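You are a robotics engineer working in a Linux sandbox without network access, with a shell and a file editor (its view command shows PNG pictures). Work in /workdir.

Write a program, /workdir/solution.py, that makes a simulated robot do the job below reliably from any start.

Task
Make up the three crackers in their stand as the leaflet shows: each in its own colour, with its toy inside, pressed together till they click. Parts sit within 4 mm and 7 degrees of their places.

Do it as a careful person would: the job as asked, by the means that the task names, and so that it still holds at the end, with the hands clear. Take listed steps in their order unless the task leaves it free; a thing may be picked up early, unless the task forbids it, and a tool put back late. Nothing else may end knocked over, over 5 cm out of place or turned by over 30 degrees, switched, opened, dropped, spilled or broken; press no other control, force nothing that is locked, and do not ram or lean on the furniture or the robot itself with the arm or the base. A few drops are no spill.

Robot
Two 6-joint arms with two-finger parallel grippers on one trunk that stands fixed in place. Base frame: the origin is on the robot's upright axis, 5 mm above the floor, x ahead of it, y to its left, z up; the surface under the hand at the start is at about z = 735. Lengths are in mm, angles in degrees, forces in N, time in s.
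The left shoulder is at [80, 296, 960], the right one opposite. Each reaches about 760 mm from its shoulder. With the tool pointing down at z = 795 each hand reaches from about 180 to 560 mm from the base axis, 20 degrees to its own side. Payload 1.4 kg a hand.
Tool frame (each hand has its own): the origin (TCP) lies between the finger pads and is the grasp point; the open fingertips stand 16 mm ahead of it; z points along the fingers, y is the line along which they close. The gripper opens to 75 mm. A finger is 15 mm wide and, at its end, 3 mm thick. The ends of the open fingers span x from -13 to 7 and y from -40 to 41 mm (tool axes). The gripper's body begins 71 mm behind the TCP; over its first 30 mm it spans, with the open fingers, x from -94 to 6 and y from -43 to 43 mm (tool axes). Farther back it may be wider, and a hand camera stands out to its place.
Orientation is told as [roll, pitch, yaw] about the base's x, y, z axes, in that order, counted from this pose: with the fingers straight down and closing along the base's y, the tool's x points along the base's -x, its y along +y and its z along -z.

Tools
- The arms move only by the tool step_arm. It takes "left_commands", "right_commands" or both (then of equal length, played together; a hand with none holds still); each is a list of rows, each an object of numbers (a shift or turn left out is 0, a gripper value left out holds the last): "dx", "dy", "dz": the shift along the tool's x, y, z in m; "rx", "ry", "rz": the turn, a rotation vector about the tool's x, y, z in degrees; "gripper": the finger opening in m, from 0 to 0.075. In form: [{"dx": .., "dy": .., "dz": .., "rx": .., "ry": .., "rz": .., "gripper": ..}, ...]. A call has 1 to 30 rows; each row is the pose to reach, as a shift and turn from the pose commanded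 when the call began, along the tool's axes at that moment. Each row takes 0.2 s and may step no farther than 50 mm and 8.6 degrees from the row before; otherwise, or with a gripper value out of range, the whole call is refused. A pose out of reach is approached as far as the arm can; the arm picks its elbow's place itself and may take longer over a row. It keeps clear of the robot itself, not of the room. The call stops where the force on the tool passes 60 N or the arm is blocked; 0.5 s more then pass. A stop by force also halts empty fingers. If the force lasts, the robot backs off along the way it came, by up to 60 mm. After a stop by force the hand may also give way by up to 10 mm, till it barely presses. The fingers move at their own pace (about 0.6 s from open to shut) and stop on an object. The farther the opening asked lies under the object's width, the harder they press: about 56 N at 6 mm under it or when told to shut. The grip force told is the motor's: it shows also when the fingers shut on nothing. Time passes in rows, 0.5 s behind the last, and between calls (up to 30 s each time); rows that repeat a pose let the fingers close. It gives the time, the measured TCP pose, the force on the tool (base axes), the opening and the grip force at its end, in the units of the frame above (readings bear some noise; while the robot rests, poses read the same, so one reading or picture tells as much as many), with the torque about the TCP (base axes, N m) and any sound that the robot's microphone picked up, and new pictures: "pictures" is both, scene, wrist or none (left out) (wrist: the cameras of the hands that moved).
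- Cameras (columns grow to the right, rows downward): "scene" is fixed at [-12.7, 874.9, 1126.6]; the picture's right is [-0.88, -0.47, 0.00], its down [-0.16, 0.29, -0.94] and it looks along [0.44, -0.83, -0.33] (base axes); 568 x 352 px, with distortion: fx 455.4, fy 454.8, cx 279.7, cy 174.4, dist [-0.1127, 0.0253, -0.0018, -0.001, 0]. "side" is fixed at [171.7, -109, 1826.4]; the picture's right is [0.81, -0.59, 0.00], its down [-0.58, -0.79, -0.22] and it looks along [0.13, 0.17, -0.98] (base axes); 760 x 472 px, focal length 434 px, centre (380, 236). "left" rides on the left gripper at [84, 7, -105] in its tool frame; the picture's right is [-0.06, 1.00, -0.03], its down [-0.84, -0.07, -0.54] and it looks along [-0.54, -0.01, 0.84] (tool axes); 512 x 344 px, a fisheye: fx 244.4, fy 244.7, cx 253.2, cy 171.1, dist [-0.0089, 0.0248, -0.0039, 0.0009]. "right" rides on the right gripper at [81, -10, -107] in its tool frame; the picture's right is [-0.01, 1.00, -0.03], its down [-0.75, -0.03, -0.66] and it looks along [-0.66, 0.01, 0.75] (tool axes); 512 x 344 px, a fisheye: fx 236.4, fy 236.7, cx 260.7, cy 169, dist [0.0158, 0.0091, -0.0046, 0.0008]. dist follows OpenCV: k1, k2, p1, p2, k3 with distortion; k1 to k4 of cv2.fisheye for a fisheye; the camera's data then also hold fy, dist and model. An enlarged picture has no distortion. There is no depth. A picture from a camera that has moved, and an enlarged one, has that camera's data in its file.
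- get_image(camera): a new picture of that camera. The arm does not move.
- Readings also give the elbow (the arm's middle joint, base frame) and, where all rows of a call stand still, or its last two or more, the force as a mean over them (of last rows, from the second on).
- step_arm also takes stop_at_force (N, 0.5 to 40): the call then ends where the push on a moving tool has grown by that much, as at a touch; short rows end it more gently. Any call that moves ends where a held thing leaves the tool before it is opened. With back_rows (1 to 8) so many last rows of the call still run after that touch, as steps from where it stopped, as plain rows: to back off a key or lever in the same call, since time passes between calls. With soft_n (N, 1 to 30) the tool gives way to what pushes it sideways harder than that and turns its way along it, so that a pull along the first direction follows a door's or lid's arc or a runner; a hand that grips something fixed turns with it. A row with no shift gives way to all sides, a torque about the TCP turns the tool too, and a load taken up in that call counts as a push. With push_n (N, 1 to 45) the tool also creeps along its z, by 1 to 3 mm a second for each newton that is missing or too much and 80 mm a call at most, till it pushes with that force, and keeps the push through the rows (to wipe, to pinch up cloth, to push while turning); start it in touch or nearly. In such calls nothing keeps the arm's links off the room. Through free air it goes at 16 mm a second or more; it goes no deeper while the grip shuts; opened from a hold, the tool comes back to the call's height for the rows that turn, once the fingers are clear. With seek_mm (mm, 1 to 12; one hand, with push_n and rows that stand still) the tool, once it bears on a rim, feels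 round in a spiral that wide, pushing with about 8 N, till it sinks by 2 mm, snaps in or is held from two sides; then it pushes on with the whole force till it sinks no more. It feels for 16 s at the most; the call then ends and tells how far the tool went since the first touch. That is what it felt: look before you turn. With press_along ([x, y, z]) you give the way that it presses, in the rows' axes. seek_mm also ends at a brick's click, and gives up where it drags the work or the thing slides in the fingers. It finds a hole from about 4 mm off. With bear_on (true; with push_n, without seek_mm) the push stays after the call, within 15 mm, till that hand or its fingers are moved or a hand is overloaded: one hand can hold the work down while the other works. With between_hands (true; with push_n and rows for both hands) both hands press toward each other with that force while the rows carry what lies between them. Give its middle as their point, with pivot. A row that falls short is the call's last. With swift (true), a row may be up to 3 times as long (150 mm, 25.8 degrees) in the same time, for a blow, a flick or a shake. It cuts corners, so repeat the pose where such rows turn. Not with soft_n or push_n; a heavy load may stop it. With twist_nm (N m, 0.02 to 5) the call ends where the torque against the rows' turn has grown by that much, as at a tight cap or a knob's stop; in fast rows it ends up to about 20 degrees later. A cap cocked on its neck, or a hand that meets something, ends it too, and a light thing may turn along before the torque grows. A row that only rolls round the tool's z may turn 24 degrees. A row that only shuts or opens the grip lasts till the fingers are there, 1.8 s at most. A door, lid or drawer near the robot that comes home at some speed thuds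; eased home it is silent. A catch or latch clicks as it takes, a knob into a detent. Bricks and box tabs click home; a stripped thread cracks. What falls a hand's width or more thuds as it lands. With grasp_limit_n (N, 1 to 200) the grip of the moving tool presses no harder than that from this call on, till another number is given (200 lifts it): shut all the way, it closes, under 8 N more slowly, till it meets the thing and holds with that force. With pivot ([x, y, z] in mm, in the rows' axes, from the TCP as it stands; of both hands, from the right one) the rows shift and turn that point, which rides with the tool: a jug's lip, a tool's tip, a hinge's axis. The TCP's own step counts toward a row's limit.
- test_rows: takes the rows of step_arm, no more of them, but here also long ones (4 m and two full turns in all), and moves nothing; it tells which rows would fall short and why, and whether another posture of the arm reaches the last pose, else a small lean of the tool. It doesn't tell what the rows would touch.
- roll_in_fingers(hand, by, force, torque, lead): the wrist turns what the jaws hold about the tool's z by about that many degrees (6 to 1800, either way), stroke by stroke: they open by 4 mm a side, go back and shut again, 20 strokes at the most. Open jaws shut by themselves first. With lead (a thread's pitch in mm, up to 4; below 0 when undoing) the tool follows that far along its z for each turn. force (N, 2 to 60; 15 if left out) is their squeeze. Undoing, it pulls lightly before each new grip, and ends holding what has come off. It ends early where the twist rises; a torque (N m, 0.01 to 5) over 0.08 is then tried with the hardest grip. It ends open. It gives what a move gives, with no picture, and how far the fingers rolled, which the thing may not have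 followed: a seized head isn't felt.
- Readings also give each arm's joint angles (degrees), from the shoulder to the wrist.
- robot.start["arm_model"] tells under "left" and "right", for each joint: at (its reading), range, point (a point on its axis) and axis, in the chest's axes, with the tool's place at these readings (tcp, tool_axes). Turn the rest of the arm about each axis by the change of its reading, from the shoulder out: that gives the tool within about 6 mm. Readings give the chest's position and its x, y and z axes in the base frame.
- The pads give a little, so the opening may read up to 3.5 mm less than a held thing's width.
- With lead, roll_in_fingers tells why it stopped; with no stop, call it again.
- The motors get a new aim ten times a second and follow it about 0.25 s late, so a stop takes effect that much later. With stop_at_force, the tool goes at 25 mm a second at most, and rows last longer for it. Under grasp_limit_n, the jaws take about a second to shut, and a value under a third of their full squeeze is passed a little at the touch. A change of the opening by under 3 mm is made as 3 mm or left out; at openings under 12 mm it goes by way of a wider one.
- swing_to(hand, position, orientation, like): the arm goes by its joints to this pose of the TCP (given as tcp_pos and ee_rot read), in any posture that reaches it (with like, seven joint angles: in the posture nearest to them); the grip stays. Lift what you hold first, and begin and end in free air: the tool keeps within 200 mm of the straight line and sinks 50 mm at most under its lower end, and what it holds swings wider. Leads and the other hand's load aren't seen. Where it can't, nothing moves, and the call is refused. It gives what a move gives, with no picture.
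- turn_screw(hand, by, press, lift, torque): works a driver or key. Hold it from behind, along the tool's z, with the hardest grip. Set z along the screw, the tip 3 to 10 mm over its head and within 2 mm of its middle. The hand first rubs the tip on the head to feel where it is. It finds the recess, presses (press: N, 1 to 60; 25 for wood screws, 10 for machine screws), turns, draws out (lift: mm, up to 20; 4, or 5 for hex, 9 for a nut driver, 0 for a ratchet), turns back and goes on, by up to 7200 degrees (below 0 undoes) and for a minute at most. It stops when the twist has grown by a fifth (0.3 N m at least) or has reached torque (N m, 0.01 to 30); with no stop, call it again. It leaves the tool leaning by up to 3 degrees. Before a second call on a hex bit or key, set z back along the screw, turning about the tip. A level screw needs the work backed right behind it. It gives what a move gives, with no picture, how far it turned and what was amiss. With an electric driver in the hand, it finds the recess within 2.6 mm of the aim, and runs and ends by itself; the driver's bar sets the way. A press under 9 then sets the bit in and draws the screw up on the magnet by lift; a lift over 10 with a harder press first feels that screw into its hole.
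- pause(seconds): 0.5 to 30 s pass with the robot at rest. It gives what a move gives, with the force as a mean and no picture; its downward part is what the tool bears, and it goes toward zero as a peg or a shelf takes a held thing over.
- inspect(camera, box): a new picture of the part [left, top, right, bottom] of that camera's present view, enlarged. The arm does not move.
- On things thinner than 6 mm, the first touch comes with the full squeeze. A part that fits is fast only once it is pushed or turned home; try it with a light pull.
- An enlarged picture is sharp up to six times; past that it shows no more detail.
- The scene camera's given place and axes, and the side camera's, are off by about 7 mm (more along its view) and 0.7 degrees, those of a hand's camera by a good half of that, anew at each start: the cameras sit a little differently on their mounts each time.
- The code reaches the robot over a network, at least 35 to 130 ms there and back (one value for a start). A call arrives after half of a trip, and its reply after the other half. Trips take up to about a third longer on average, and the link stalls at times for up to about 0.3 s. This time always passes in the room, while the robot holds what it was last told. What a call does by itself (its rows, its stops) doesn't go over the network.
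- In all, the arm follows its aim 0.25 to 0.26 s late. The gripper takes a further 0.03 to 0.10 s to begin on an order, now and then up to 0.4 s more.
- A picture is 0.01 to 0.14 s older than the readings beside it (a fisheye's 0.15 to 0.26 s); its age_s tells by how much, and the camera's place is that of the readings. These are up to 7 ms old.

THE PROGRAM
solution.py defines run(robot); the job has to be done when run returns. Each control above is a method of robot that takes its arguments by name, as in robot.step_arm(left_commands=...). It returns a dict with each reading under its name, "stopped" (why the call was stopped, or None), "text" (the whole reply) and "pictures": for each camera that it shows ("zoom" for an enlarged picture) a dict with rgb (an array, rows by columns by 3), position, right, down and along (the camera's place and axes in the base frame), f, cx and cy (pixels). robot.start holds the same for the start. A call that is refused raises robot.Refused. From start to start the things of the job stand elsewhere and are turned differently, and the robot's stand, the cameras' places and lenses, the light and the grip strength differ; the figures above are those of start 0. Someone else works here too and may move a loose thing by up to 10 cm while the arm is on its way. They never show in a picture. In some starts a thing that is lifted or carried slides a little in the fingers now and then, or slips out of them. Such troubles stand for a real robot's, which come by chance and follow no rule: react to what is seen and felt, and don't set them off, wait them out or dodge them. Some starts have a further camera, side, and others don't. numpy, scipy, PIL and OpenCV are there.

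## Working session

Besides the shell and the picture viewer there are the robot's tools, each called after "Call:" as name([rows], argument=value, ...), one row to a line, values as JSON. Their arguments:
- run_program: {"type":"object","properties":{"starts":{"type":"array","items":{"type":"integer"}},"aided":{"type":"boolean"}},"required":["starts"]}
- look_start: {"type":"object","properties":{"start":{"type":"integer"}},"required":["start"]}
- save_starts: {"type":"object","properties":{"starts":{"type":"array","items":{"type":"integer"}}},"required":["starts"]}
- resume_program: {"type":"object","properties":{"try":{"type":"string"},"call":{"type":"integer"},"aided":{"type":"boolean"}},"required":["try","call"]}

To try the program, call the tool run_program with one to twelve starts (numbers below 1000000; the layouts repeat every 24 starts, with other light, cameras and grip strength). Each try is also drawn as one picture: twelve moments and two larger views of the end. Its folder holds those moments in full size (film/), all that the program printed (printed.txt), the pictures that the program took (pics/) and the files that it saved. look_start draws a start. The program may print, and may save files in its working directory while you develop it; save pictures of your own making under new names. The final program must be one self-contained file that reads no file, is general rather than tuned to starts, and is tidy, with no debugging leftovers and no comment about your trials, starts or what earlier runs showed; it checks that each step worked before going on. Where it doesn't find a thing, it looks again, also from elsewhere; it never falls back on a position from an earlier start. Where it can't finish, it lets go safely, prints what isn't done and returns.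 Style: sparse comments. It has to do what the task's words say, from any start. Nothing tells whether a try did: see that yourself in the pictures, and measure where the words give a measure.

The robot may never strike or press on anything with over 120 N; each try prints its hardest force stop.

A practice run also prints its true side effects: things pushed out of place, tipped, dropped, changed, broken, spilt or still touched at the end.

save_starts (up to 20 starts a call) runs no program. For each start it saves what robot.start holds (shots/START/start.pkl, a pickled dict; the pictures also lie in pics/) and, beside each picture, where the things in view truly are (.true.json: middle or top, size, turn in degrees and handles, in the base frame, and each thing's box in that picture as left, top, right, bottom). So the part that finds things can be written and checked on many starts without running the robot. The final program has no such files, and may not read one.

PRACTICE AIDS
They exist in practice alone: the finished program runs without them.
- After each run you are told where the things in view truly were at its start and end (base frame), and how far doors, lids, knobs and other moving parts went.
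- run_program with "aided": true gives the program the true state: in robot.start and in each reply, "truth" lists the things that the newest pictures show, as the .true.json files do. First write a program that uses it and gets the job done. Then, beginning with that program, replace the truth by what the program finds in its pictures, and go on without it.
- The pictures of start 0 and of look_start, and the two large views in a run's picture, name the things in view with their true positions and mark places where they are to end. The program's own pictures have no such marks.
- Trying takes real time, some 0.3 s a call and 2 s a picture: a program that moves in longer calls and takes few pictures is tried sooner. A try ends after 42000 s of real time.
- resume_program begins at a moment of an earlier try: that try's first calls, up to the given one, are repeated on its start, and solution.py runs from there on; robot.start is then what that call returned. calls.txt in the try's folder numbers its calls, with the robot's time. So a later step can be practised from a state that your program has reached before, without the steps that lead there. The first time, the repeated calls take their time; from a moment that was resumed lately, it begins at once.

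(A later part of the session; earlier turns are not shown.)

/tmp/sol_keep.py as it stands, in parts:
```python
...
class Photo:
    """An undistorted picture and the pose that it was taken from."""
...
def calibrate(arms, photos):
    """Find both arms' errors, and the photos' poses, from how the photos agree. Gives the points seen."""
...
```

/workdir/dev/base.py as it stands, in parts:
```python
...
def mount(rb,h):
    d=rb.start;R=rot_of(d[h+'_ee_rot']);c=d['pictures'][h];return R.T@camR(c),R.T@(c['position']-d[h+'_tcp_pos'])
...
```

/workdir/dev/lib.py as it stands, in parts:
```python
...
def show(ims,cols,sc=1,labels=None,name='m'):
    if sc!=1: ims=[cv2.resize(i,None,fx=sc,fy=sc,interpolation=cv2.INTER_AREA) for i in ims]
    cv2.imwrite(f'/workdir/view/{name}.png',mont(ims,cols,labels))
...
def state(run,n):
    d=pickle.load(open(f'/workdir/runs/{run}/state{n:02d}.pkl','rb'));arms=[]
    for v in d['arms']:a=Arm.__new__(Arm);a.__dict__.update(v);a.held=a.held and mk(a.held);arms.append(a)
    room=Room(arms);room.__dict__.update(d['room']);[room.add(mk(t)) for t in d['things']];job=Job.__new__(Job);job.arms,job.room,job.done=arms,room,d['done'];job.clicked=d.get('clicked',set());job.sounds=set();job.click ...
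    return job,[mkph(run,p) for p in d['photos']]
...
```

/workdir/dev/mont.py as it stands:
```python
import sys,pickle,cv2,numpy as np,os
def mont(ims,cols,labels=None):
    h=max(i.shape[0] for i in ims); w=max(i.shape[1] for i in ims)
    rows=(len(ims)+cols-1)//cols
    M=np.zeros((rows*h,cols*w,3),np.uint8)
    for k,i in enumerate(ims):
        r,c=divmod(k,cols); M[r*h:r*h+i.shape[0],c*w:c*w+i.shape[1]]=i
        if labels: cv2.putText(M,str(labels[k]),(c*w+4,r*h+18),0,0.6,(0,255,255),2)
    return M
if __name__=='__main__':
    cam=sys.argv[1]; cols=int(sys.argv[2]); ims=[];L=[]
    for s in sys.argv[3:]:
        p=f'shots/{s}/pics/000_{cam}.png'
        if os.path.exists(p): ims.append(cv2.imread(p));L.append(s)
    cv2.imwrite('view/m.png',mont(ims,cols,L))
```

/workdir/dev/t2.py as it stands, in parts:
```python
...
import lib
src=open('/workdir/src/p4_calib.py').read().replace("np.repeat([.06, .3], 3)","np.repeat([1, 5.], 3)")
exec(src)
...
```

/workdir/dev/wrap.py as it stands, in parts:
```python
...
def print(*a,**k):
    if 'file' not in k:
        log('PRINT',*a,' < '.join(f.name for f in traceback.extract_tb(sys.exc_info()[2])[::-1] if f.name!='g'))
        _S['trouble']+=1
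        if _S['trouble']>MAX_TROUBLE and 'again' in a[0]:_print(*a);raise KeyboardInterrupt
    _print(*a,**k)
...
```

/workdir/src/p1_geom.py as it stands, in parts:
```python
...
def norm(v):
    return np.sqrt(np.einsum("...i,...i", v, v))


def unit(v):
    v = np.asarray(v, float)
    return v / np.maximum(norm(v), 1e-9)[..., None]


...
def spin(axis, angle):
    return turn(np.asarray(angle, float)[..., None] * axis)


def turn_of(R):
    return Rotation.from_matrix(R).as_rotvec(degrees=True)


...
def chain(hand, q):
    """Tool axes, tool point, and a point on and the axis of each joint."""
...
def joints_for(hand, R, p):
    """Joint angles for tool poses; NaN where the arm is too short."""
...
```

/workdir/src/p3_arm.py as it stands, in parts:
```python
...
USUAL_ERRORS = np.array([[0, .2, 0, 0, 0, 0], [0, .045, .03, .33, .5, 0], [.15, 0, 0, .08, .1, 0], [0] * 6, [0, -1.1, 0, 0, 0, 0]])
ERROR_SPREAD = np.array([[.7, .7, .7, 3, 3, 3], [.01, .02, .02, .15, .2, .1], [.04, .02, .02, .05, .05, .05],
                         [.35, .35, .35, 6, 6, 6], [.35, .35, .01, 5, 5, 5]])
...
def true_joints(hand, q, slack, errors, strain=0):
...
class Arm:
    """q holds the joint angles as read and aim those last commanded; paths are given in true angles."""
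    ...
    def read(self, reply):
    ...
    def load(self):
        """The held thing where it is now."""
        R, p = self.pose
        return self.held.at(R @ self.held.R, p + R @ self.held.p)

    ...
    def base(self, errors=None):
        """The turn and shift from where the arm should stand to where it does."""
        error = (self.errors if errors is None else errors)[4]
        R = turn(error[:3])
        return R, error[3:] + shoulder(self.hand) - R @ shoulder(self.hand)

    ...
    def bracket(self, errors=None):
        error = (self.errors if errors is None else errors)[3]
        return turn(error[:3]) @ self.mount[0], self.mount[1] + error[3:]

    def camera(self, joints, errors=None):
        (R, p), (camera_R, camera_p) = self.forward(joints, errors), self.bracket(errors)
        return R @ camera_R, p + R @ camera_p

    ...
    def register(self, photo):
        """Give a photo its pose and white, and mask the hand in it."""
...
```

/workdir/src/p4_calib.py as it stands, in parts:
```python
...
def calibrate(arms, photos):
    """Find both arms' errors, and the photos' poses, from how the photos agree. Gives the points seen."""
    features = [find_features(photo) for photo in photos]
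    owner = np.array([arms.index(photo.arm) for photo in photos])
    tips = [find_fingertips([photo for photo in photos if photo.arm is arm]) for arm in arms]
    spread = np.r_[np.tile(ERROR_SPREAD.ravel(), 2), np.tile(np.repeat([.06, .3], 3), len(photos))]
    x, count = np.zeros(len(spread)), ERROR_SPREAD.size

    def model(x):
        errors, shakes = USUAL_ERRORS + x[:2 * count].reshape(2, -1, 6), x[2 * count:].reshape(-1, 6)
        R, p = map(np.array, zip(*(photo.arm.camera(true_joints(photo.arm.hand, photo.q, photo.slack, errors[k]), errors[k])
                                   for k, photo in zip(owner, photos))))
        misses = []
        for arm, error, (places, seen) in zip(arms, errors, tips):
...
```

View /workdir/view/m.png

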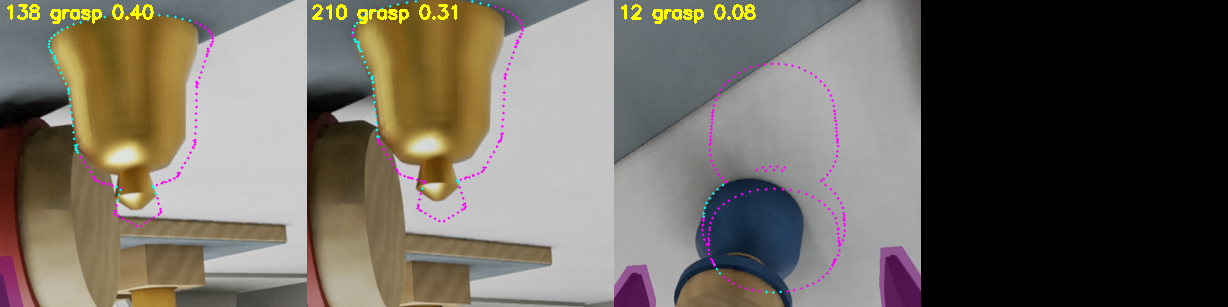

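```bash
cd /workdir/dev && python - <<'E'
from lib import *
np.set_printoptions(precision=1)
for r in sorted(glob.glob('/workdir/runs/0[12][047]_*')):
    try:job,P=state(r.split('/')[-1],2)
    except Exception as e:continue
    print(r[-11:],job.arms[0].errors[4],job.arms[1].errors[4][:2],job.arms[0].errors[0][:3],job.arms[1].errors[0][:3],job.arms[0].errors[1][1:3]*100,job.arms[1].errors[1][1:3]*100)
E
ls ../runs/024_start72/pics | head -30; head -c 1500 ../runs/024_start72/calls.txt; ls
```

```text
/014_start0 [-0.  -1.3  0.   6.9  1.9 -1.5] [ 0.1 -0.9] [1.  0.4 1.1] [0.4 0.  0.6] [4.1 3.6] [3.6 3.7]
014_start10 [-0.4 -1.  -0.   3.1 -3.4 -1.3] [ 0.4 -1.2] [-0.2  0.2  0.2] [0.8 0.4 0.1] [4.6 3.3] [4.5 3.1]
/014_start2 [ 0.  -1.5  0.   7.1 -1.4 -2.5] [ 0.1 -0.7] [0.3 0.5 0.3] [ 1.2 -0.  -0. ] [4.3 3.3] [4.2 3.6]
/014_start7 [ 0.  -1.4 -0.  -1.   1.1  0. ] [-0.  -0.9] [-0.1  0.4  0.7] [-0.1  0.3  0.2] [4.6 3.5] [4.1 3.3]
017_start34 [-0.2 -0.9 -0.   2.7 -1.6 -2.6] [ 0.3 -1.3] [-0.4  0.3 -0.8] [0.9 0.4 0.1] [5.5 2.4] [4.3 3. ]
017_start36 [-0.1 -1.3 -0.  -0.1  0.8  0.1] [ 0.1 -0.9] [-0.   0.6  0.3] [-0.   0.   0.4] [4.5 3.3] [4.2 3.3]
017_start49 [ 0.1 -1.1  0.   0.1  0.2  0.7] [-0.1 -1.1] [0.3 0.3 0.5] [-0.3  0.4 -0. ] [3.8 3.6] [4.3 3.1]
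017_start53 [ 0.1 -1.2 -0.  -5.4  1.2  2.3] [-0.3 -1. ] [-0.7  0.4  0.7] [-0.4  0.3  0.5] [3.6 3.2] [4.1 2.9]
017_start54 [-0.1 -1.2 -0.  -4.7  2.9  2.2] [-0. -1.] [-0.4  0.5  0.6] [-0.5  0.5 -0.1] [3.8 3.6] [3.7 3.1]
017_start57 [ 0.3 -0.7  0.   8.3  3.2 -1.3] [-0.2 -1.5] [ 0.9 -0.   0.1] [0.7 0.3 0.6] [4.3 3.2] [9.8 3.8]
017_start59 [-0.  -1.1 -0.   0.9  1.  -0.7] [ 0.1 -1.1] [-0.   0.4 -0. ] [ 0.2  0.5 -0.1] [3.6 3. ] [3.9 3. ]
020_start53 [ 0.1 -1.2 -0.  -5.4  0.9  2.3] [-0.2 -1. ] [-0.7  0.2  0.6] [-0.4  0.2  0.5] [3.9 3.5] [3.8 2.6]
020_start57 [ 0.3 -0.8  0.   8.4  3.3 -1.5] [-0.2 -1.4] [0.9 0.  0. ] [0.8 0.3 0.6] [4.3 3.2] [10.   3.8]
020_start61 [ 0.1 -0.9  0.   0.7  1.9  0.9] [-0.1 -1.3] [0.6 0.3 0.4] [-0.5  0.7 -0.1] [4.2 3.3] [3.9 3.2]
020_start62 [ 0.1 -1.1  0.   0.7  1.6 -0.1] [-0.1 -1.1] [ 0.3  0.7 -0.4] [-0.2  0.5 -0.2] [3.8 2.9] [4.  2.8]
020_start63 [ 0.1 -0.9  0.   1.9  1.6  0.7] [-0.1 -1.3] [0.5 0.5 0.1] [-0.1  0.6 -0.1] [3.5 3.1] [4.1 2.7]
020_start64 [ 0.1 -1.1 -0.  -0.9  1.8 -1.2] [-0.1 -1.1] [-0.2  0.2  0. ] [0.  0.1 0.3] [4.3 3.1] [4.5 3.3]
020_start65 [-0.  -1.2  0.   3.1  2.1 -1.9] [ 0.1 -1. ] [ 0.3  0.6 -0.3] [ 0.3 -0.   0.6] [4.  2.9] [4.6 3.5]
020_start67 [-0.1 -1.3 -0.  -1.   1.3  1.5] [ 0.  -0.9] [-0.4  0.7  0.4] [0.2 0.1 0.1] [4.7 3.1] [4.1 3. ]
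020_start68 [-0.  -0.5 -0.  -0.3 -0.6  0.3] [ 0.  -1.7] [-0.1 -0.3 -0.1] [ 0.1  0.6 -0. ] [3.7 2.9] [4.8 3.1]
020_start69 [-0.  -1.3 -0.  -4.7  1.4 -0.4] [ 0.  -0.9] [-0.2 -0.   0. ] [-0.8 -0.2  0.5] [4. 3.] [4.1 3.3]
020_start70 [-0.1 -0.9 -0.  -2.8  0.2  0.6] [ 0.  -1.3] [-0.1  0.2  0.3] [-0.5  0.5  0.3] [3.9 3.3] [3.9 3.1]
024_start53 [ 0.1 -1.2 -0.  -5.5  0.8  2.6] [-0.3 -1. ] [-0.7  0.3  0.5] [-0.4  0.2  0.3] [3.9 3.1] [3.9 2.7]
024_start66 [ 0.1 -1.4  0.  -1.3  0.8 -0.5] [-0.  -0.8] [0.1 0.9 0.3] [-0.4  0.2  0.5] [4.4 3.5] [3.8 3.3]
024_start72 [ 0.2 -1.2  0.   5.4  4.4 -1.8] [-0.1 -1. ] [0.6 0.6 0.2] [0.5 0.  0.3] [6.2 2.4] [3.9 3.6]
024_start73 [ 0.1 -1.   0.  -0.1 -0.1  1. ] [-0.1 -1.2] [0.3 0.3 0.6] [-0.3  0.6 -0. ] [4.1 3.7] [3.5 2.9]
024_start74 [ 0.1 -1.5  0.   7.2 -1.7 -2. ] [-0.  -0.7] [0.2 0.6 0.2] [ 1.2  0.1 -0.3] [3.8 3.3] [4.8 3.2]
024_start75 [-0.  -1.   0.   1.7  2.1  1.1] [-0.  -1.2] [0.2 0.4 0.2] [0.2 0.3 0.3] [3.4 3.1] [3.8 3.2]
024_start77 [ 0.1 -1.2 -0.  -5.9  0.5  2.3] [-0.2 -1. ] [-0.8  0.4  0.5] [-0.5 -0.   0.6] [4.1 3.6] [4.8 3. ]
024_start78 [-0.1 -1.2 -0.  -4.8  2.4  2. ] [ 0. -1.] [-0.4  0.4  0.5] [-0.6  0.4  0. ] [4.5 3.7] [3.8 2.8]
024_start79 [-0.  -1.5 -0.  -1.6  1.5  0.4] [ 0.  -0.7] [-0.2  0.8  0.6] [-0.1  0.1  0.1] [3.6 3.5] [3.6 3.1]
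024_start80 [-0.1 -1.1 -0.  -0.6 -0.5  0.1] [ 0.1 -1.1] [-0.5  0.5  0.1] [0.3 0.5 0.2] [3.8 3.2] [3.8 3.2]
024_start81 [ 0.2 -0.9  0.   8.1  2.5 -1.6] [-0.2 -1.3] [ 1.  -0.   0.1] [0.7 0.3 0.3] [4.8 3. ] [9.3 3.2]
000_left.json
000_left.png
000_right.json
000_right.png
000_scene.json
000_scene.png
000_side.json
000_side.png
006_zoom.json
006_zoom.png
010_zoom.json
010_zoom.png
013_zoom.json
013_zoom.png
017_zoom.json
017_zoom.png
021_zoom.json
021_zoom.png
025_zoom.json
025_zoom.png
028_zoom.json
028_zoom.png
032_zoom.json
032_zoom.png
036_zoom.json
036_zoom.png
039_zoom.json
039_zoom.png
043_zoom.json
043_zoom.png
1 0.8 s swing_to
2 1.5 s swing_to
3 5.3 s step_arm
4 6.0 s step_arm
5 6.1 s inspect
6 9.8 s step_arm
7 10.6 s step_arm
8 10.7 s inspect
9 13.8 s step_arm
10 14.6 s step_arm
11 14.7 s inspect
12 17.8 s step_arm
13 18.6 s step_arm
14 18.6 s inspect
15 23.0 s step_arm
16 23.8 s step_arm
17 23.8 s inspect
18 28.2 s step_arm
19 28.9 s step_arm
20 29.0 s inspect
21 30.7 s step_arm
22 31.5 s step_arm
23 31.6 s inspect
24 33.3 s step_arm
25 34.1 s step_arm
26 34.1 s inspect
27 38.3 s step_arm
28 39.1 s step_arm
29 39.1 s inspect
30 43.3 s step_arm
31 44.0 s step_arm
32 44.1 s inspect
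33 46.6 s step_arm
34 47.4 s step_arm
35 47.5 s inspect
36 50.0 s step_arm
37 50.8 s step_arm
38 50.8 s inspect
39 52.6 s step_arm
40 53.4 s step_arm
41 53.4 s inspect
42 55.3 s step_arm
43 56.0 s step_arm
44 56.1 s inspect
45 58.6 s step_arm
46 59.4 s step_arm
47 59.5 s inspect
48 62.0 s step_arm
49 62.8 s step_arm
50 62.8 s inspect
51 64.8 s step_arm
52 65.6 s step_arm
53 65.6 s inspect
54 67.7 s step_arm
55 68.4 s step_arm
56 68.5 s inspect
57 101.8 s step_arm
58 104.9 s step_arm
59 105.6 s step_arm
60 105.7 s inspect
61 109.8 s step_arm
62 110.6 s step_arm
63 110.7 s inspect
64 116.3 s step_arm
65 117.0 s step_arm
66 117.1 s inspect
67 121.5 s step_arm
68 122.2 s step_arm
69 122.3 s inspect
70 130.9 s step_arm
71 131.7 s step_arm
72 131.7 s inspect
73 135.4 s step_arm
74 136.2 s step_arm
75 136.2 s inspect
76 140.0 s step_arm
77 155.8 s step_arm
78 156.6 s step_arm
79 156.6 s inspect
80 159.3 s step_ba.py
base.py
bl.py
cal4.pkl
e1.py
e2.py
e3.py
e4.py
ed.py
fitk.py
kin.py
leafref.png
lg.py
lib.py
m.py
meas.py
meas2.py
mock.py
mont.py
poses.pkl
prof.py
sfm.py
sfm_004_start4_right.pkl
sm.py
st.py
stiff.py
surv.py
t1.py
t2.py
t3.py
t4.py
t5.py
t6.py
t7.py
t8.py
t9.py
t_cal.py
t_diag.py
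t_err.py
t_find.py
t_plan.py
tm.py
tr.py
two.sh
vf.py
wrap.py
x0.py
x1.py
x2.py
x3.py
x5.py
x6.py
x7.py
x8.py
x9.py
```

```bash
cd /workdir/dev && cat ../runs/024_start72/pics/006_zoom.json | head -c 700; echo; cat ../src/p2_fit.py
```

```text
{"position": [410.1, 323.2, 1152.7], "right": [-0.9722, -0.1974, -0.1259], "down": [-0.2056, 0.9771, 0.0556], "along": [0.1121, 0.08, -0.9905], "f": 256.5, "cx": 229.9, "cy": 356.4, "age_s": 0.207}


# ---------------------------------------------------------------- pictures

# hue and its spread, least and most saturation
PAINTS = np.array([(357, 12, .35, 1), (140, 25, .28, 1), (218, 14, .35, 1), (41, 11, .42, 1), (35, 12, .2, .7),
                   (30, 16, .22, .9), (40, 12, .5, 1), (21, 8, .5, 1), (32, 16, .18, .9)])


def step_up(x):
    return .5 + .5 * np.tanh(x)


def likeness(rgb):
    """How well white-balanced colours match each paint, 0 to 1."""
    flat = np.ascontiguousarray(rgb, np.float32).reshape(-1, 1, 3)
    hue, saturation, value = cv2.cvtColor(flat, cv2.COLOR_RGB2HSV).transpose(2, 0, 1)
    saturation = saturation * value / (value + .04)
    centre, spread, least, most = PAINTS.T.astype(np.float32)
    glare = np.clip((value - .9) * 3, 0, 1)
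    off = (((hue - centre + 180) % 360 - 180) / (spread + 12 * glare * (saturation < .3))) ** 2
    match = step_up((saturation * (1 + glare * (least < .25)) - least) * 14) * step_up((most - saturation) * 14 + 2) / (1 + .3 * off * off)
    ivory = step_up((.38 - saturation) * 14) * step_up((value - .13) * 20)
    return np.hstack([match, ivory, step_up((.8 - value) * 6), ivory * 0]).reshape(rgb.shape[:-1] + (-1,))


class Photo:
    """An undistorted picture and the pose that it was taken from."""
    balls = ()

    def __init__(self, picture):
        self.rgb, self.f = picture["rgb"], picture["f"]
        self.centre = np.array([picture["cx"], picture["cy"]]) - .5
        self.R, self.p = camera_pose(picture)
        self.white = np.full(3, 180, np.float32)
        self.free = np.ones(self.rgb.shape[:2], bool)

    def paints(self):
        """The likeness of each pixel to each paint, 0 to 255. Only small round spots count as dark."""
        scale = min(1, 300 / self.f)
        smooth = cv2.GaussianBlur(cv2.resize(self.rgb / self.white, None, None, scale, scale, cv2.INTER_AREA), (0, 0), .7)
        match, shade = likeness(smooth), np.log(smooth.mean(2) + .1)
        radii = np.round(np.hypot(*np.mgrid[-5:6, -5:6]))
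        rings = np.max([cv2.erode(shade, np.uint8(radii == radius)) for radius in (2, 3, 4, 5)], 0)
        spots = np.clip((rings - shade - .025) * 20, 0, 1) * (rings > cv2.blur(shade, (31, 31)) - .2)
        spots = np.maximum(spots, .7 * cv2.dilate(spots, np.uint8(radii <= 1)))
        match[..., DARK] = spots * likeness(cv2.blur(smooth, (5, 5)))[..., IVORY]
        match[..., IVORY] *= (1 - match[..., DARK] ** 2) * step_up((shade - cv2.blur(shade, (9, 9))) * 20 + .6)
        return cv2.resize(np.uint8(match * 255), self.free.shape[::-1])

    def project(self, points):
        v = (points - self.p) @ self.R
        return v[..., :2] / np.maximum(v[..., 2:], 1) * self.f + self.centre, v[..., 2]

    def rays(self, pixels):
        """Directions in the camera's axes."""
        v = (pixels - self.centre) / self.f
        return unit(np.concatenate([v, np.ones(v.shape[:-1] + (1,))], -1))

    def lookup(self, points):
        """Rows and columns of points, and whether the picture shows them clear of the hand."""
        pixels, depth = self.project(points)
        cells = np.round(pixels).astype(int)
        kept = np.clip(cells, 2, np.array(self.free.shape[::-1]) - 3)
        index = kept[..., 1], kept[..., 0]
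        return index, (kept == cells).all(-1) & (depth > 20) & self.free[index]

    def colours(self, pixels):
        return cv2.remap(self.rgb.astype(np.float32), pixels.astype(np.float32), None, cv2.INTER_LINEAR,
                         borderMode=cv2.BORDER_REPLICATE) / self.white


def camera_pose(picture):
    u, _, vt = np.linalg.svd(np.c_[picture["right"], picture["down"], picture["along"]])
    return u @ vt, np.array(picture["position"], float)


def screened(points, eye, things, balls=()):
    """Which points are hidden from the eye by any of the things or balls."""
    rays, lengths = unit(points - eye), norm(points - eye)
    hidden = np.zeros(len(points), bool)
    if len(balls):
        centres = balls[:, :3] - eye
        along = np.clip(rays @ centres.T, 0, lengths[:, None] - 2)
        hidden = (norm(rays[:, None] * along[..., None] - centres) < balls[:, 3] + 1.5).any(1)
    for thing in things:
        along = rays @ (thing.p - eye)
        near = np.flatnonzero((norm(eye + rays * along[:, None] - thing.p) < thing.reach + 1) & ~hidden)
        if len(near):
            depths = np.minimum(along[near, None] + np.arange(-thing.reach, thing.reach, 2), lengths[near, None] - 2)
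            hidden[near] = thing.distance(eye + rays[near, None] * depths[..., None]).min(1) < .3
    return hidden


def find_edges(thing, photo, span, others):
    """Search across the expected outline. Gives its points and directions, and the best three offsets and strengths."""
    points, across, behind, ahead = thing.shape.outline(thing.local(photo.p))
    points, across = thing.world(points), across @ thing.R.T
    shown = photo.lookup(points)[1] & ~screened(points, photo.p, others, photo.balls)
    points, across, behind, ahead = points[shown], across[shown], behind[shown], ahead[shown]
    if not shown.any():
        return points, across, np.zeros((0, 3)), np.zeros((0, 3))
    pixel = 1 / np.median(norm(photo.project(points + across)[0] - photo.project(points)[0]))
    step = max(.6 * pixel, span / 45)
    offsets = np.arange(-int(span / step) - 6, int(span / step) + 7) * step
    colours = photo.colours(photo.project(points[:, None] + across[:, None] * offsets[:, None])[0])
    slope = norm(ndimage.gaussian_filter1d(np.sqrt(colours + .01), 1.3, axis=1, order=1))
    match, rows = likeness(ndimage.uniform_filter1d(colours, 3, axis=1)), np.arange(len(points))[:, None]
    gloom = np.clip((.3 - ndimage.uniform_filter1d(colours, 3, axis=1).max(2)) * 4, 0, .6)
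    a, b = (np.maximum(match[rows[:, 0], :, paint], gloom) for paint in (behind, ahead))
    plain = np.where(np.isin(np.minimum(behind, ahead), BOLD), .8, .4 * (np.minimum(behind, ahead) != IVORY))[:, None]
    a, b = np.where(behind[:, None] == AIR, 1 - plain * b, a), np.where(ahead[:, None] == AIR, 1 - plain * a, b)
    low, mid, high = slope[:, 3:-5], slope[:, 4:-4], slope[:, 5:-3]
    strength = (a[:, :-8] + .08) * (b[:, 8:] + .08) * mid ** 2 / (mid ** 2 + .016 ** 2) * (mid >= low) * (mid > high)
    best = np.argsort(-strength)[:, :3]
    low, mid, high = low[rows, best], mid[rows, best], high[rows, best]
    found = offsets[best + 4] + step * np.clip(.5 * (high - low) / (2 * mid - low - high + 1e-9), -.5, .5)
    return points, across, found, np.minimum(strength[rows, best] * 1.5, 1)


def fit(thing, photos, others=(), spans=(8, 4, 1.5), loose=(20,) * 6, axes=np.eye(3), sizing=1e-3, noise=.15):
    """Refine a pose on its edges. loose is the spread allowed along and about the axes, sizing that in per cent of size.
    The result's support is the share of its visible outline that the photos bear out."""
    thing, moved, rng = thing.at(thing.R, thing.p), np.zeros(7), np.random.default_rng(0)
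    basis = block_diag(axes, axes, 1)
    prior = basis @ np.diag(np.r_[loose, sizing] ** -2.) @ basis.T
    for span in spans:
        points, across, found, strength = map(np.concatenate, zip(*(find_edges(thing, p, span, others) for p in photos)))
        if len(points) < 20:
            thing.support = 0.
            break
        arm = points - thing.p
        J = np.c_[across, np.radians(np.cross(arm, across)), (arm * across).sum(1) / 100]

        def solve(weight, offsets):
            return np.linalg.solve((J.T * weight[:, None]) @ J + prior, ((weight * offsets) @ J - prior @ moved)[..., None])[..., 0]

        def match(changes, scale):
            fits = strength / (1 + ((found - (changes @ J.T)[..., None]) / scale) ** 2) ** 1.5
            return fits.max(2), found[np.arange(len(J)), fits.argmax(2)]

        drawn = strength * rng.random((60,) + strength.shape) ** 2
        chosen = rng.random(drawn.shape[:2]) < 12 * strength[:, 0] / (strength[:, 0].sum() + 1e-9)
        chosen[0] = False
        changes = solve(chosen / (span / 4) ** 2, found[np.arange(len(J)), drawn.argmax(2)])
        changes[0] = 0
        for scale in np.geomspace(max(span / 4, noise), max(span / 14, noise * 1.5), 6):
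            weight, offsets = match(changes, scale)
            changes = solve(weight / (3 * scale) ** 2, offsets)
        weight, offsets = match(changes, scale)
        best = (weight.sum(1) - 2 * ((moved + changes) @ prior * (moved + changes)).sum(1)).argmax()
        change = changes[best]
        moved += change
        thing.p, thing.R, thing.size = thing.p + change[:3], turn(change[3:6]) @ thing.R, thing.size * (1 + change[6] / 100)
        thing.support = np.mean(((abs(found - (J @ change)[:, None]) < 3 * noise) & (strength > .2)).any(1))
    return thing


def find_white(photos):
    """One camera's colour for white, from the pale parts of the table."""
    spots = lattice(np.arange(280, 700, 12), np.arange(-600, 600, 12), [745])
    colours = np.vstack([photo.rgb[index][shown] for photo in photos for index, shown in [photo.lookup(spots)]]) + 1.
    tints = colours / np.median(colours / colours.mean(1)[:, None], 0)
    pale = colours[tints.min(1) > .8 * tints.max(1)]
    sound = pale[pale.max(1) <= max(248, np.median(pale.max(1)))]
    white = sound[sound.mean(1) >= np.percentile(sound.mean(1), 65)].mean(0)
    return np.float32(white / white.mean() * np.percentile(pale.mean(1), 85))
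```

```bash
cd /workdir/dev && cat >> lib.py <<'E'
def first_photos(run):
    import json
    job,_=state(run,1);arms=job.arms;photos=[];last={}
    for a in arms:a.errors=USUAL_ERRORS.copy();a.white=np.full(3,180,np.float32);a.strain=np.zeros(6)
    for i,f in enumerate(sorted(glob.glob(f'/workdir/runs/{run}/pics/0[0-5]?_zoom.json'))[:18]):
        d=json.load(open(f));d['rgb']=cv2.imread(f[:-4]+'png')[:,:,::-1].copy();ph=Photo(d);a=arms[i%2]
        R=ph.R@a.mount[0].T;ph.q=joints_for(a.hand,R,ph.p-R@a.mount[1]);ph.slack=-np.sign(ph.q[0]-last.get(a.hand,-10 if a.hand=='left' else -20));last[a.hand]=ph.q[0]
        ph.arm,ph.gap=a,74.9;a.register(ph);photos.append(ph)
    return arms,photos
E
python - <<'E'
from lib import *
np.set_printoptions(precision=2)
_tf=track_features
import lib
def tf(photos,features,tol):
    r=_tf(photos,features,tol);pts,view,point,rays=r;L=np.bincount(point,view%2);n=np.bincount(point)
    print(' tol',tol,'points',len(pts),'shared',((L>0)&(L<n)).sum(),'per photo L',np.bincount(view,minlength=18)[::2],'R',np.bincount(view,minlength=18)[1::2]);return r
lib.track_features=tf
for run in '024_start72','024_start74','024_start81':
    arms,photos=first_photos(run);t=time.time();calibrate(arms,photos);print(run,time.time()-t,arms[0].errors[4],arms[0].errors[0],arms[0].errors[1])
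    if '72' in run:show([p.rgb[:,:,::-1] for p in photos[::2]+photos[1::2]],6,.36)
E
```

```text
 tol 12 points 1325 shared 448 per photo L [279 287 139 164 423 351 230 282   0] R [118 165  45  58 346 262 143   0   0]
 tol 1.5 points 1457 shared 454 per photo L [321 318 155 146 462 382 258 318   0] R [125 180  54  63 375 274 148   0   0]
 tol 0.5 points 1553 shared 481 per photo L [350 330 168 164 507 393 273 348   0] R [130 192  55  58 424 287 161   0   0]
024_start72 11.658859252929688 [ 0.33 -1.24  0.    5.45  5.38 -1.97] [ 0.55  0.31  0.28  2.86  3.25 -1.92] [0.   0.07 0.03 0.42 0.44 0.  ]
 tol 12 points 1367 shared 465 per photo L [262 348  82  31 436 282 200 206   0] R [145 274 177 123 474 286 193   0   0]
 tol 1.5 points 1443 shared 379 per photo L [254 358  87  35 465 282 196 186   0] R [150 298 191 123 507 293 202   0   0]
 tol 0.5 points 1572 shared 428 per photo L [327 403  95  48 537 302 242 218   0] R [157 310 205 136 558 301 212   0   0]
024_start74 9.486947536468506 [ 0.17 -1.5   0.    7.33 -1.59 -1.84] [ 0.27  0.59  0.13  2.1  -0.91  2.15] [0.   0.04 0.03 0.39 0.5  0.  ]
 tol 12 points 1373 shared 399 per photo L [344 375 105 175 387 369 213 349   0] R [124 213  44  58 360 243 149   0   0]
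 tol 1.5 points 1530 shared 351 per photo L [410 402 129 199 444 419 220 409   0] R [118 233  54  60 368 247 151   0   0]
 tol 0.5 points 1629 shared 366 per photo L [474 429 139 202 485 433 236 413   0] R [120 244  60  67 394 271 171   0   0]
024_start81 8.603458881378174 [ 0.33 -0.97  0.    7.9   3.31 -1.74] [ 0.84 -0.02  0.12  1.63  1.93 -1.23] [0.   0.05 0.03 0.4  0.46 0.  ]
```

View /workdir/view/m.png

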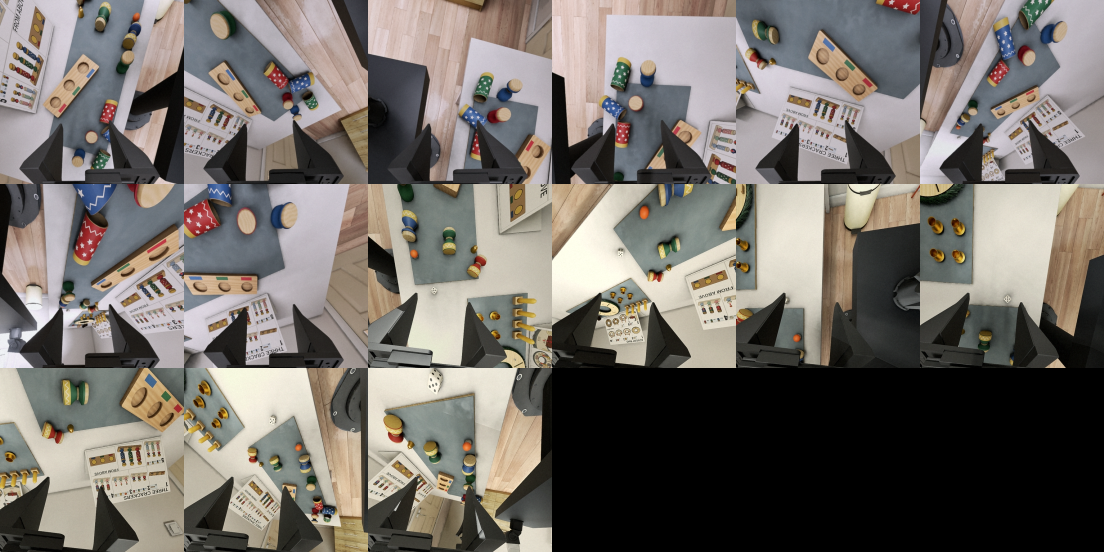

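```bash
cd /workdir/dev && ls ../runs/024_start72/pics | grep json | tr '\n' ' ' | cut -c1-500; echo; cat > sh.py <<'E'
from lib import *
np.set_printoptions(precision=2)
import lib
src=open('/workdir/src/p4_calib.py').read().replace('np.repeat([.06, .3], 3)','np.repeat([.4, 2], 3)');exec(src,vars(lib))
ERROR_SPREAD[1,1:3]=.003;USUAL_ERRORS[1,1:3]=.041,.032
for run in sys.argv[1:]:
    arms,photos=first_photos(run);lib.calibrate(arms,photos);print(run,arms[0].errors[4],arms[0].errors[0],arms[1].errors[0])
    for p in photos[::2]+photos[1::2]:
        a=p.arm;q=true_joints(a.hand,p.q,p.slack,a.errors);R,pp=a.camera(q);bR,bp=a.bracket();tR=p.R@bR.T
        print(a.hand[0],p.q.round(),'rot',turn_of(p.R@R.T),'pos',p.p-pp)
E
python sh.py 024_start72 024_start81
```

```text
000_left.json 000_right.json 000_scene.json 000_side.json 006_zoom.json 010_zoom.json 013_zoom.json 017_zoom.json 021_zoom.json 025_zoom.json 028_zoom.json 032_zoom.json 036_zoom.json 039_zoom.json 043_zoom.json 047_zoom.json 050_zoom.json 054_zoom.json 057_zoom.json 061_zoom.json 064_zoom.json 068_zoom.json 073_zoom.json 077_zoom.json 081_zoom.json 084_zoom.json 088_zoom.json 091_zoom.json 097_zoom.json 1007_zoom.json 1008_zoom.json 1019_zoom.json 101_zoom.json 1020_zoom.json 1028_zoom.json 102

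024_start72 [ 0.06 -1.11  0.    5.16  2.48 -0.83] [ 0.63  0.34  0.24  3.03  3.05 -1.73] [ 0.42 -0.17  0.19 -0.24  0.94  1.6 ]
l [ 26.  22.  82.  81.  33. -77.] rot [ 0.01 -0.06  0.13] pos [-0.56 -0.21  0.76]
l [-23.  -1.  83.  85. -17. -64.] rot [ 0.21 -0.09  0.12] pos [ 1.04 -0.36 -1.06]
l [-42.   3. 123.  77. -31.  28.] rot [-0.07 -0.03  0.01] pos [0.58 1.02 0.86]
l [-17.  30.  76.  83. -27.  64.] rot [-0.08 -0.13  0.13] pos [0.2  1.28 1.1 ]
l [-10.  35.  35.  83.   8. -25.] rot [ 0.18  0.25 -0.19] pos [-1.51 -1.71 -1.05]
l [-16. -12.  86.  83.  -4.  32.] rot [-0.1  -0.06  0.07] pos [1.41 0.21 0.35]
l [  3. -19. 129.  46.  30.  68.] rot [-0.14 -0.15  0.18] pos [ 0.34  0.   -0.87]
l [ 2. 35. 42. 84. -8. 20.] rot [-0.13  0.25 -0.26] pos [-0.67  0.15 -0.23]
r [-26.  23.  81.  82. -33.  77.] rot [-0.21  0.    0.08] pos [-0.32  0.45  0.12]
r [23. -1. 83. 85. 17. 64.] rot [ 0.16  0.11 -0.  ] pos [ 0.31 -0.38  0.02]
r [ 42.   3. 123.  76.  31. -28.] rot [-0.06 -0.03 -0.04] pos [-0.45  0.08  0.29]
r [ 17.  31.  76.  83.  27. -64.] rot [-0.03 -0.16 -0.02] pos [-0.32  0.1   0.3 ]
r [10. 35. 35. 85. -8. 25.] rot [-0.04  0.1   0.12] pos [ 0.36  0.16 -0.29]
r [ 16. -12.  85.  83.   4. -33.] rot [ 0.11 -0.01  0.08] pos [ 0.38 -0.16 -0.61]
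r [ -3. -18. 129.  47. -30. -67.] rot [0.07 0.04 0.01] pos [-0.79 -0.65  0.31]
024_start81 [ 0.09 -1.    0.    6.55  1.35 -1.11] [ 0.87  0.33 -0.01  1.58  1.8  -1.32] [ 0.47  0.27  0.02 -4.01 -0.33  2.01]
l [ 26.  23.  81.  82.  33. -77.] rot [ 0.05 -0.11  0.01] pos [ 0.36 -0.73  0.3 ]
l [-23.  -1.  83.  84. -17. -64.] rot [-0.05  0.13  0.04] pos [ 0.71  0.26 -0.48]
l [-42.   3. 123.  77. -31.  28.] rot [-0.03  0.03  0.15] pos [ 0.21 -0.25  0.55]
l [-17.  30.  76.  83. -27.  64.] rot [ 0.04 -0.07  0.13] pos [-0.03  0.37  0.46]
l [-10.  35.  34.  85.   8. -25.] rot [ 0.16  0.01 -0.03] pos [-0.69  0.31 -0.22]
l [-16. -12.  86.  82.  -4.  32.] rot [-0.09  0.08  0.01] pos [ 0.65  0.03 -0.17]
l [  3. -18. 128.  47.  30.  67.] rot [-0.06 -0.07  0.05] pos [ 0.37  0.38 -0.59]
l [ 2. 35. 42. 83. -8. 20.] rot [ 0.05  0.06 -0.1 ] pos [-0.53 -0.15 -0.03]
r [-26.  22.  81.  81. -33.  77.] rot [0.05 0.15 0.18] pos [-1.33  0.43  0.74]
r [23. -1. 84. 84. 17. 64.] rot [ 0.   -0.07 -0.03] pos [-1.4   0.35  0.58]
r [ 42.   3. 122.  77.  31. -28.] rot [-0.1  -0.26 -0.2 ] pos [0.06 0.4  0.05]
r [ 17.  30.  76.  84.  27. -64.] rot [ 0.03 -0.17 -0.02] pos [-1.2  -0.69  1.42]
r [10. 35. 35. 85. -8. 25.] rot [0.02 0.38 0.28] pos [ 3.18  0.27 -3.38]
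r [ 16. -12.  86.  81.   4. -32.] rot [ 0.23 -0.06  0.06] pos [-0.23 -0.35  0.24]
r [ -3. -19. 129.  47. -30. -67.] rot [ 0.04 -0.08  0.08] pos [-0.13 -0.63  0.53]
```

```bash
cd /workdir/dev && sed -i "s#sorted(glob.glob(f'/workdir/runs/{run}/pics/0\[0-5\]?_zoom.json'))#sorted(glob.glob(f'/workdir/runs/{run}/pics/0??_zoom.json'))#" lib.py && cat > sh.py <<'E'
from lib import *
import lib
np.set_printoptions(precision=2)
U,S=USUAL_ERRORS.copy(),ERROR_SPREAD.copy();_tj=true_joints;_ff=find_features;_ch=chain
lib.USUAL_ERRORS=np.vstack([U,np.zeros((3,6))]);lib.USUAL_ERRORS[1,1:3]=.041,.032
MID=np.array([0,20,80,65,0,0])
def tj(hand,q,slack,e,strain=0):
    a=np.radians(q-MID);return _tj(hand,q,slack,e,strain)+e[5]*np.sin(a)+e[6]*(np.cos(a)-1)
lib.true_joints=tj
def fw(self,joints,errors=None):
    e=self.errors if errors is None else errors;R,p,P,A=chain(self.hand,joints);bR,bp=self.base(errors)
    p=p+e[7,0]*unit(P[2]-P[1])+e[7,1]*unit(P[3]-P[2])+e[7,2]*unit(P[4]-P[3])+e[7,3]*A[1]
    for k,t in (2,e[7,4]),(1,e[7,5]):
        T=spin(unit(P[k+1]-P[k]),t);R,p=T@R,P[k]+T@(p-P[k])
    return bR@R,p@bR.T+bp
Arm.forward=fw
for run in sys.argv[1:]:
    cache={};lib.find_features=lambda p:cache.get(k:=p.rgb.tobytes()[:9000]) or cache.setdefault(k,_ff(p))
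    for name in 'old','tight','sin','sincos','links':
        s=np.vstack([S,np.full((3,6),1e-4)])
        if name!='old':s[1,1:3]=.004
        if 'sin' in name:s[5]=1
        if 'cos' in name:s[6]=1
        if name=='links':s[7]=3,3,3,3,.5,.5
        lib.ERROR_SPREAD=s;arms,photos=first_photos(run);calibrate(arms,photos);o=[]
        for a in arms:
            D=np.array([[norm(turn_of(p.R@R.T))*10,norm(p.p-pp)] for p in photos if p.arm is a for R,pp in [a.camera(tj(a.hand,p.q,p.slack,a.errors))]]);o+=[np.sqrt((D**2).mean(0))]
        print(run[-2:],name,*o,*[a.errors[{'old':1,'tight':1,'sin':5,'sincos':6,'links':7}[name]] for a in arms if name!='tight'],flush=True)
E
(python sh.py 024_start72 024_start74 > /tmp/a.txt 2>&1 & python sh.py 024_start81 017_start34 > /tmp/b.txt 2>&1; wait; cat /tmp/a.txt /tmp/b.txt)
```

```text
72 old [1.38 0.42] [0.45 0.11] [0.   0.06 0.03 0.41 0.48 0.  ] [0.   0.04 0.04 0.33 0.51 0.  ]
72 tight [1.44 0.41] [0.45 0.11]
72 sin [1.39 0.4 ] [0.43 0.1 ] [ 0.17 -0.22 -0.63 -0.54 -0.07 -0.07] [-0.06 -0.24 -0.27 -0.36 -0.03 -0.05]
72 sincos [0.64 0.23] [0.23 0.08] [-0.92  0.62 -1.06  0.24  1.04  0.62] [ 0.23  0.22  0.07  0.25 -0.52 -0.21]
72 links [1.19 0.32] [0.32 0.09] [-4.36 -1.27 -1.75  1.44 -0.28  0.37] [-1.17 -1.4  -0.49 -0.87  0.07 -0.14]
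74 old [0.25 0.09] [0.65 0.16] [0.   0.04 0.04 0.4  0.5  0.  ] [0.   0.05 0.03 0.36 0.53 0.  ]
74 tight [0.25 0.09] [0.67 0.16]
74 sin [0.23 0.08] [0.52 0.12] [ 0.02 -0.26 -0.26 -0.2   0.02 -0.04] [-0.11 -0.28 -0.4  -0.51 -0.08 -0.05]
74 sincos [0.22 0.07] [0.39 0.09] [-0.11 -0.05 -0.08  0.07  0.15 -0.04] [-0.02  0.54 -0.21  0.17 -0.53 -0.15]
74 links [0.21 0.07] [0.43 0.12] [-0.54  0.13  0.57  0.44 -0.03  0.03] [-1.48 -0.92  0.12 -0.88 -0.11 -0.17]
81 old [0.5  0.14] [0.89 0.34] [0.   0.05 0.03 0.38 0.45 0.  ] [0.   0.1  0.04 0.39 0.37 0.  ]
81 tight [0.5  0.14] [0.97 0.38]
81 sin [0.47 0.13] [0.74 0.3 ] [-0.11 -0.22 -0.36 -0.37  0.   -0.03] [-0.24  0.27 -0.36 -0.39  0.04 -0.04]
81 sincos [0.27 0.1 ] [0.53 0.29] [-0.34  0.36 -0.2   0.03  0.42  0.24] [ 0.26 -1.08 -0.08  0.72 -1.44 -0.24]
81 links [0.31 0.1 ] [0.93 0.26] [-2.04 -1.11 -1.68  0.4  -0.02  0.27] [ 1.82 -5.2   4.29 -3.17  0.09 -0.  ]
34 old [1.18 0.34] [0.34 0.11] [0.   0.06 0.02 0.4  0.58 0.  ] [0.   0.04 0.03 0.33 0.55 0.  ]
34 tight [1.22 0.35] [0.35 0.11]
34 sin [1.03 0.29] [0.31 0.1 ] [-0.04 -0.52 -0.77 -1.13 -0.23 -0.05] [ 0.04 -0.12 -0.12 -0.1  -0.03 -0.05]
34 sincos [0.55 0.23] [0.26 0.09] [-0.7   1.34 -0.9   0.04  0.36  0.51] [ 0.2   0.14 -0.23  0.16 -0.37 -0.02]
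34 links [0.88 0.2 ] [0.29 0.1 ] [-6.01 -1.1  -5.32  0.37 -0.24  0.16] [-1.03 -0.59 -0.37  0.29 -0.04 -0.08]
```

```bash
cd /workdir/dev && cat > sh2.py <<'E'
from lib import *
import lib
np.set_printoptions(precision=2)
U,S=USUAL_ERRORS.copy(),ERROR_SPREAD.copy();_tj=true_joints;_ff=find_features;_ft=find_fingertips
lib.USUAL_ERRORS=np.vstack([U,np.zeros((2,6))]);K=2
def tj(hand,q,slack,e,strain=0):
    a=np.radians(q)*K;return _tj(hand,q,slack,e,strain)+e[5]*np.sin(a)+e[6]*np.cos(a)
lib.true_joints=tj
for run in sys.argv[1:]:
    cache={}
    def ff(p):
        r,c=cache.get(k:=p.rgb.tobytes()[:9000]) or cache.setdefault(k,_ff(p));return unit(r*[1,1,fs]),c
    lib.find_features=ff
    for name in 'loose','notips','f+','f-','h2','h4':
        s=np.vstack([S,np.full((2,6),1e-4)]);fs={'f+':1.006,'f-':.994}.get(name,1)
        if name=='loose':s[:4]*=5
        if name[0]=='h':s[5:]=.3;K=int(name[1])
        lib.find_fingertips=(lambda P:[x[:0] for x in _ft(P)]) if name=='notips' else _ft
        lib.ERROR_SPREAD=s;arms,photos=first_photos(run);calibrate(arms,photos);o=[]
        for a in arms:
            D=np.array([[norm(turn_of(p.R@R.T))*10,norm(p.p-pp)] for p in photos if p.arm is a for R,pp in [a.camera(tj(a.hand,p.q,p.slack,a.errors))]]);o+=[np.sqrt((D**2).mean(0))]
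        a=arms['81' in run];print(run[-2:],name,*o,*(a.errors[:4] if name=='loose' else a.errors[5:] if name[0]=='h' else []),flush=True)
E
(python sh2.py 024_start72 > /tmp/a.txt 2>&1 & python sh2.py 024_start81 017_start34 > /tmp/b.txt 2>&1; wait; cat /tmp/a.txt /tmp/b.txt)
```

```text
72 loose [1.35 0.4 ] [0.44 0.11] [ 1.56  0.59  0.68  2.69  3.18 -1.86] [ 0.    0.07 -0.03  0.43  0.79  0.  ] [ 0.12  0.    0.    0.15 -0.02  0.  ] [-0.12 -0.63  0.08  1.5  -2.6   1.58]
72 notips [1.39 0.4 ] [0.44 0.09]
72 f+ [1.43 0.4 ] [0.53 0.12]
72 f- [1.38 0.41] [0.56 0.13]
72 h2 [0.61 0.23] [0.23 0.08] [-0.05 -0.15  0.27 -0.02  0.09 -0.12] [-0.28  0.26  0.4  -0.21  0.3   0.23]
72 h4 [0.93 0.22] [0.33 0.09] [-0.03 -0.04 -0.07 -0.16  0.16  0.04] [-0.18  0.01 -0.2   0.17  0.15 -0.03]
81 loose [0.44 0.15] [0.86 0.32] [ 2.08 -0.08  0.78 -4.86 -0.43  1.76] [ 0.    0.12  0.04  0.38 -0.11  0.  ] [ 0.15 -0.    0.    0.12  0.24  0.  ] [ 0.11  0.01  0.78 -2.29  1.65  0.26]
81 notips [0.43 0.12] [0.85 0.32]
81 f+ [0.57 0.16] [0.93 0.35]
81 f- [0.51 0.18] [0.84 0.33]
81 h2 [0.24 0.09] [0.5 0.3] [-0.18  0.03  0.08  0.14  0.07 -0.06] [ 0.1  -0.39  0.06 -0.17 -0.44 -0.06]
81 h4 [0.33 0.11] [0.5  0.26] [-0.06  0.07  0.23 -0.5   0.04  0.01] [ 0.05 -0.31  0.18 -0.17 -0.24 -0.16]
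34 loose [1.19 0.34] [0.31 0.1 ] [ 0.1   0.29 -0.81  4.7  -2.46 -2.66] [ 0.    0.06 -0.01  0.5   0.78  0.  ] [ 0.17  0.   -0.    0.07  0.09  0.  ] [-0.01  0.01  0.04  3.46 -0.56  1.62]
34 notips [1.06 0.28] [0.37 0.14]
34 f+ [1.24 0.34] [0.4  0.13]
34 f- [1.23 0.35] [0.44 0.16]
34 h2 [0.54 0.24] [0.23 0.07] [-0.12 -0.15  0.33  0.05 -0.06 -0.11] [-0.24  0.45  0.39 -0.02  0.12  0.19]
34 h4 [0.88 0.28] [0.26 0.09] [-0.05  0.05 -0.13 -0.   -0.02 -0.01] [-0.12  0.13 -0.28  0.23  0.02  0.04]
```

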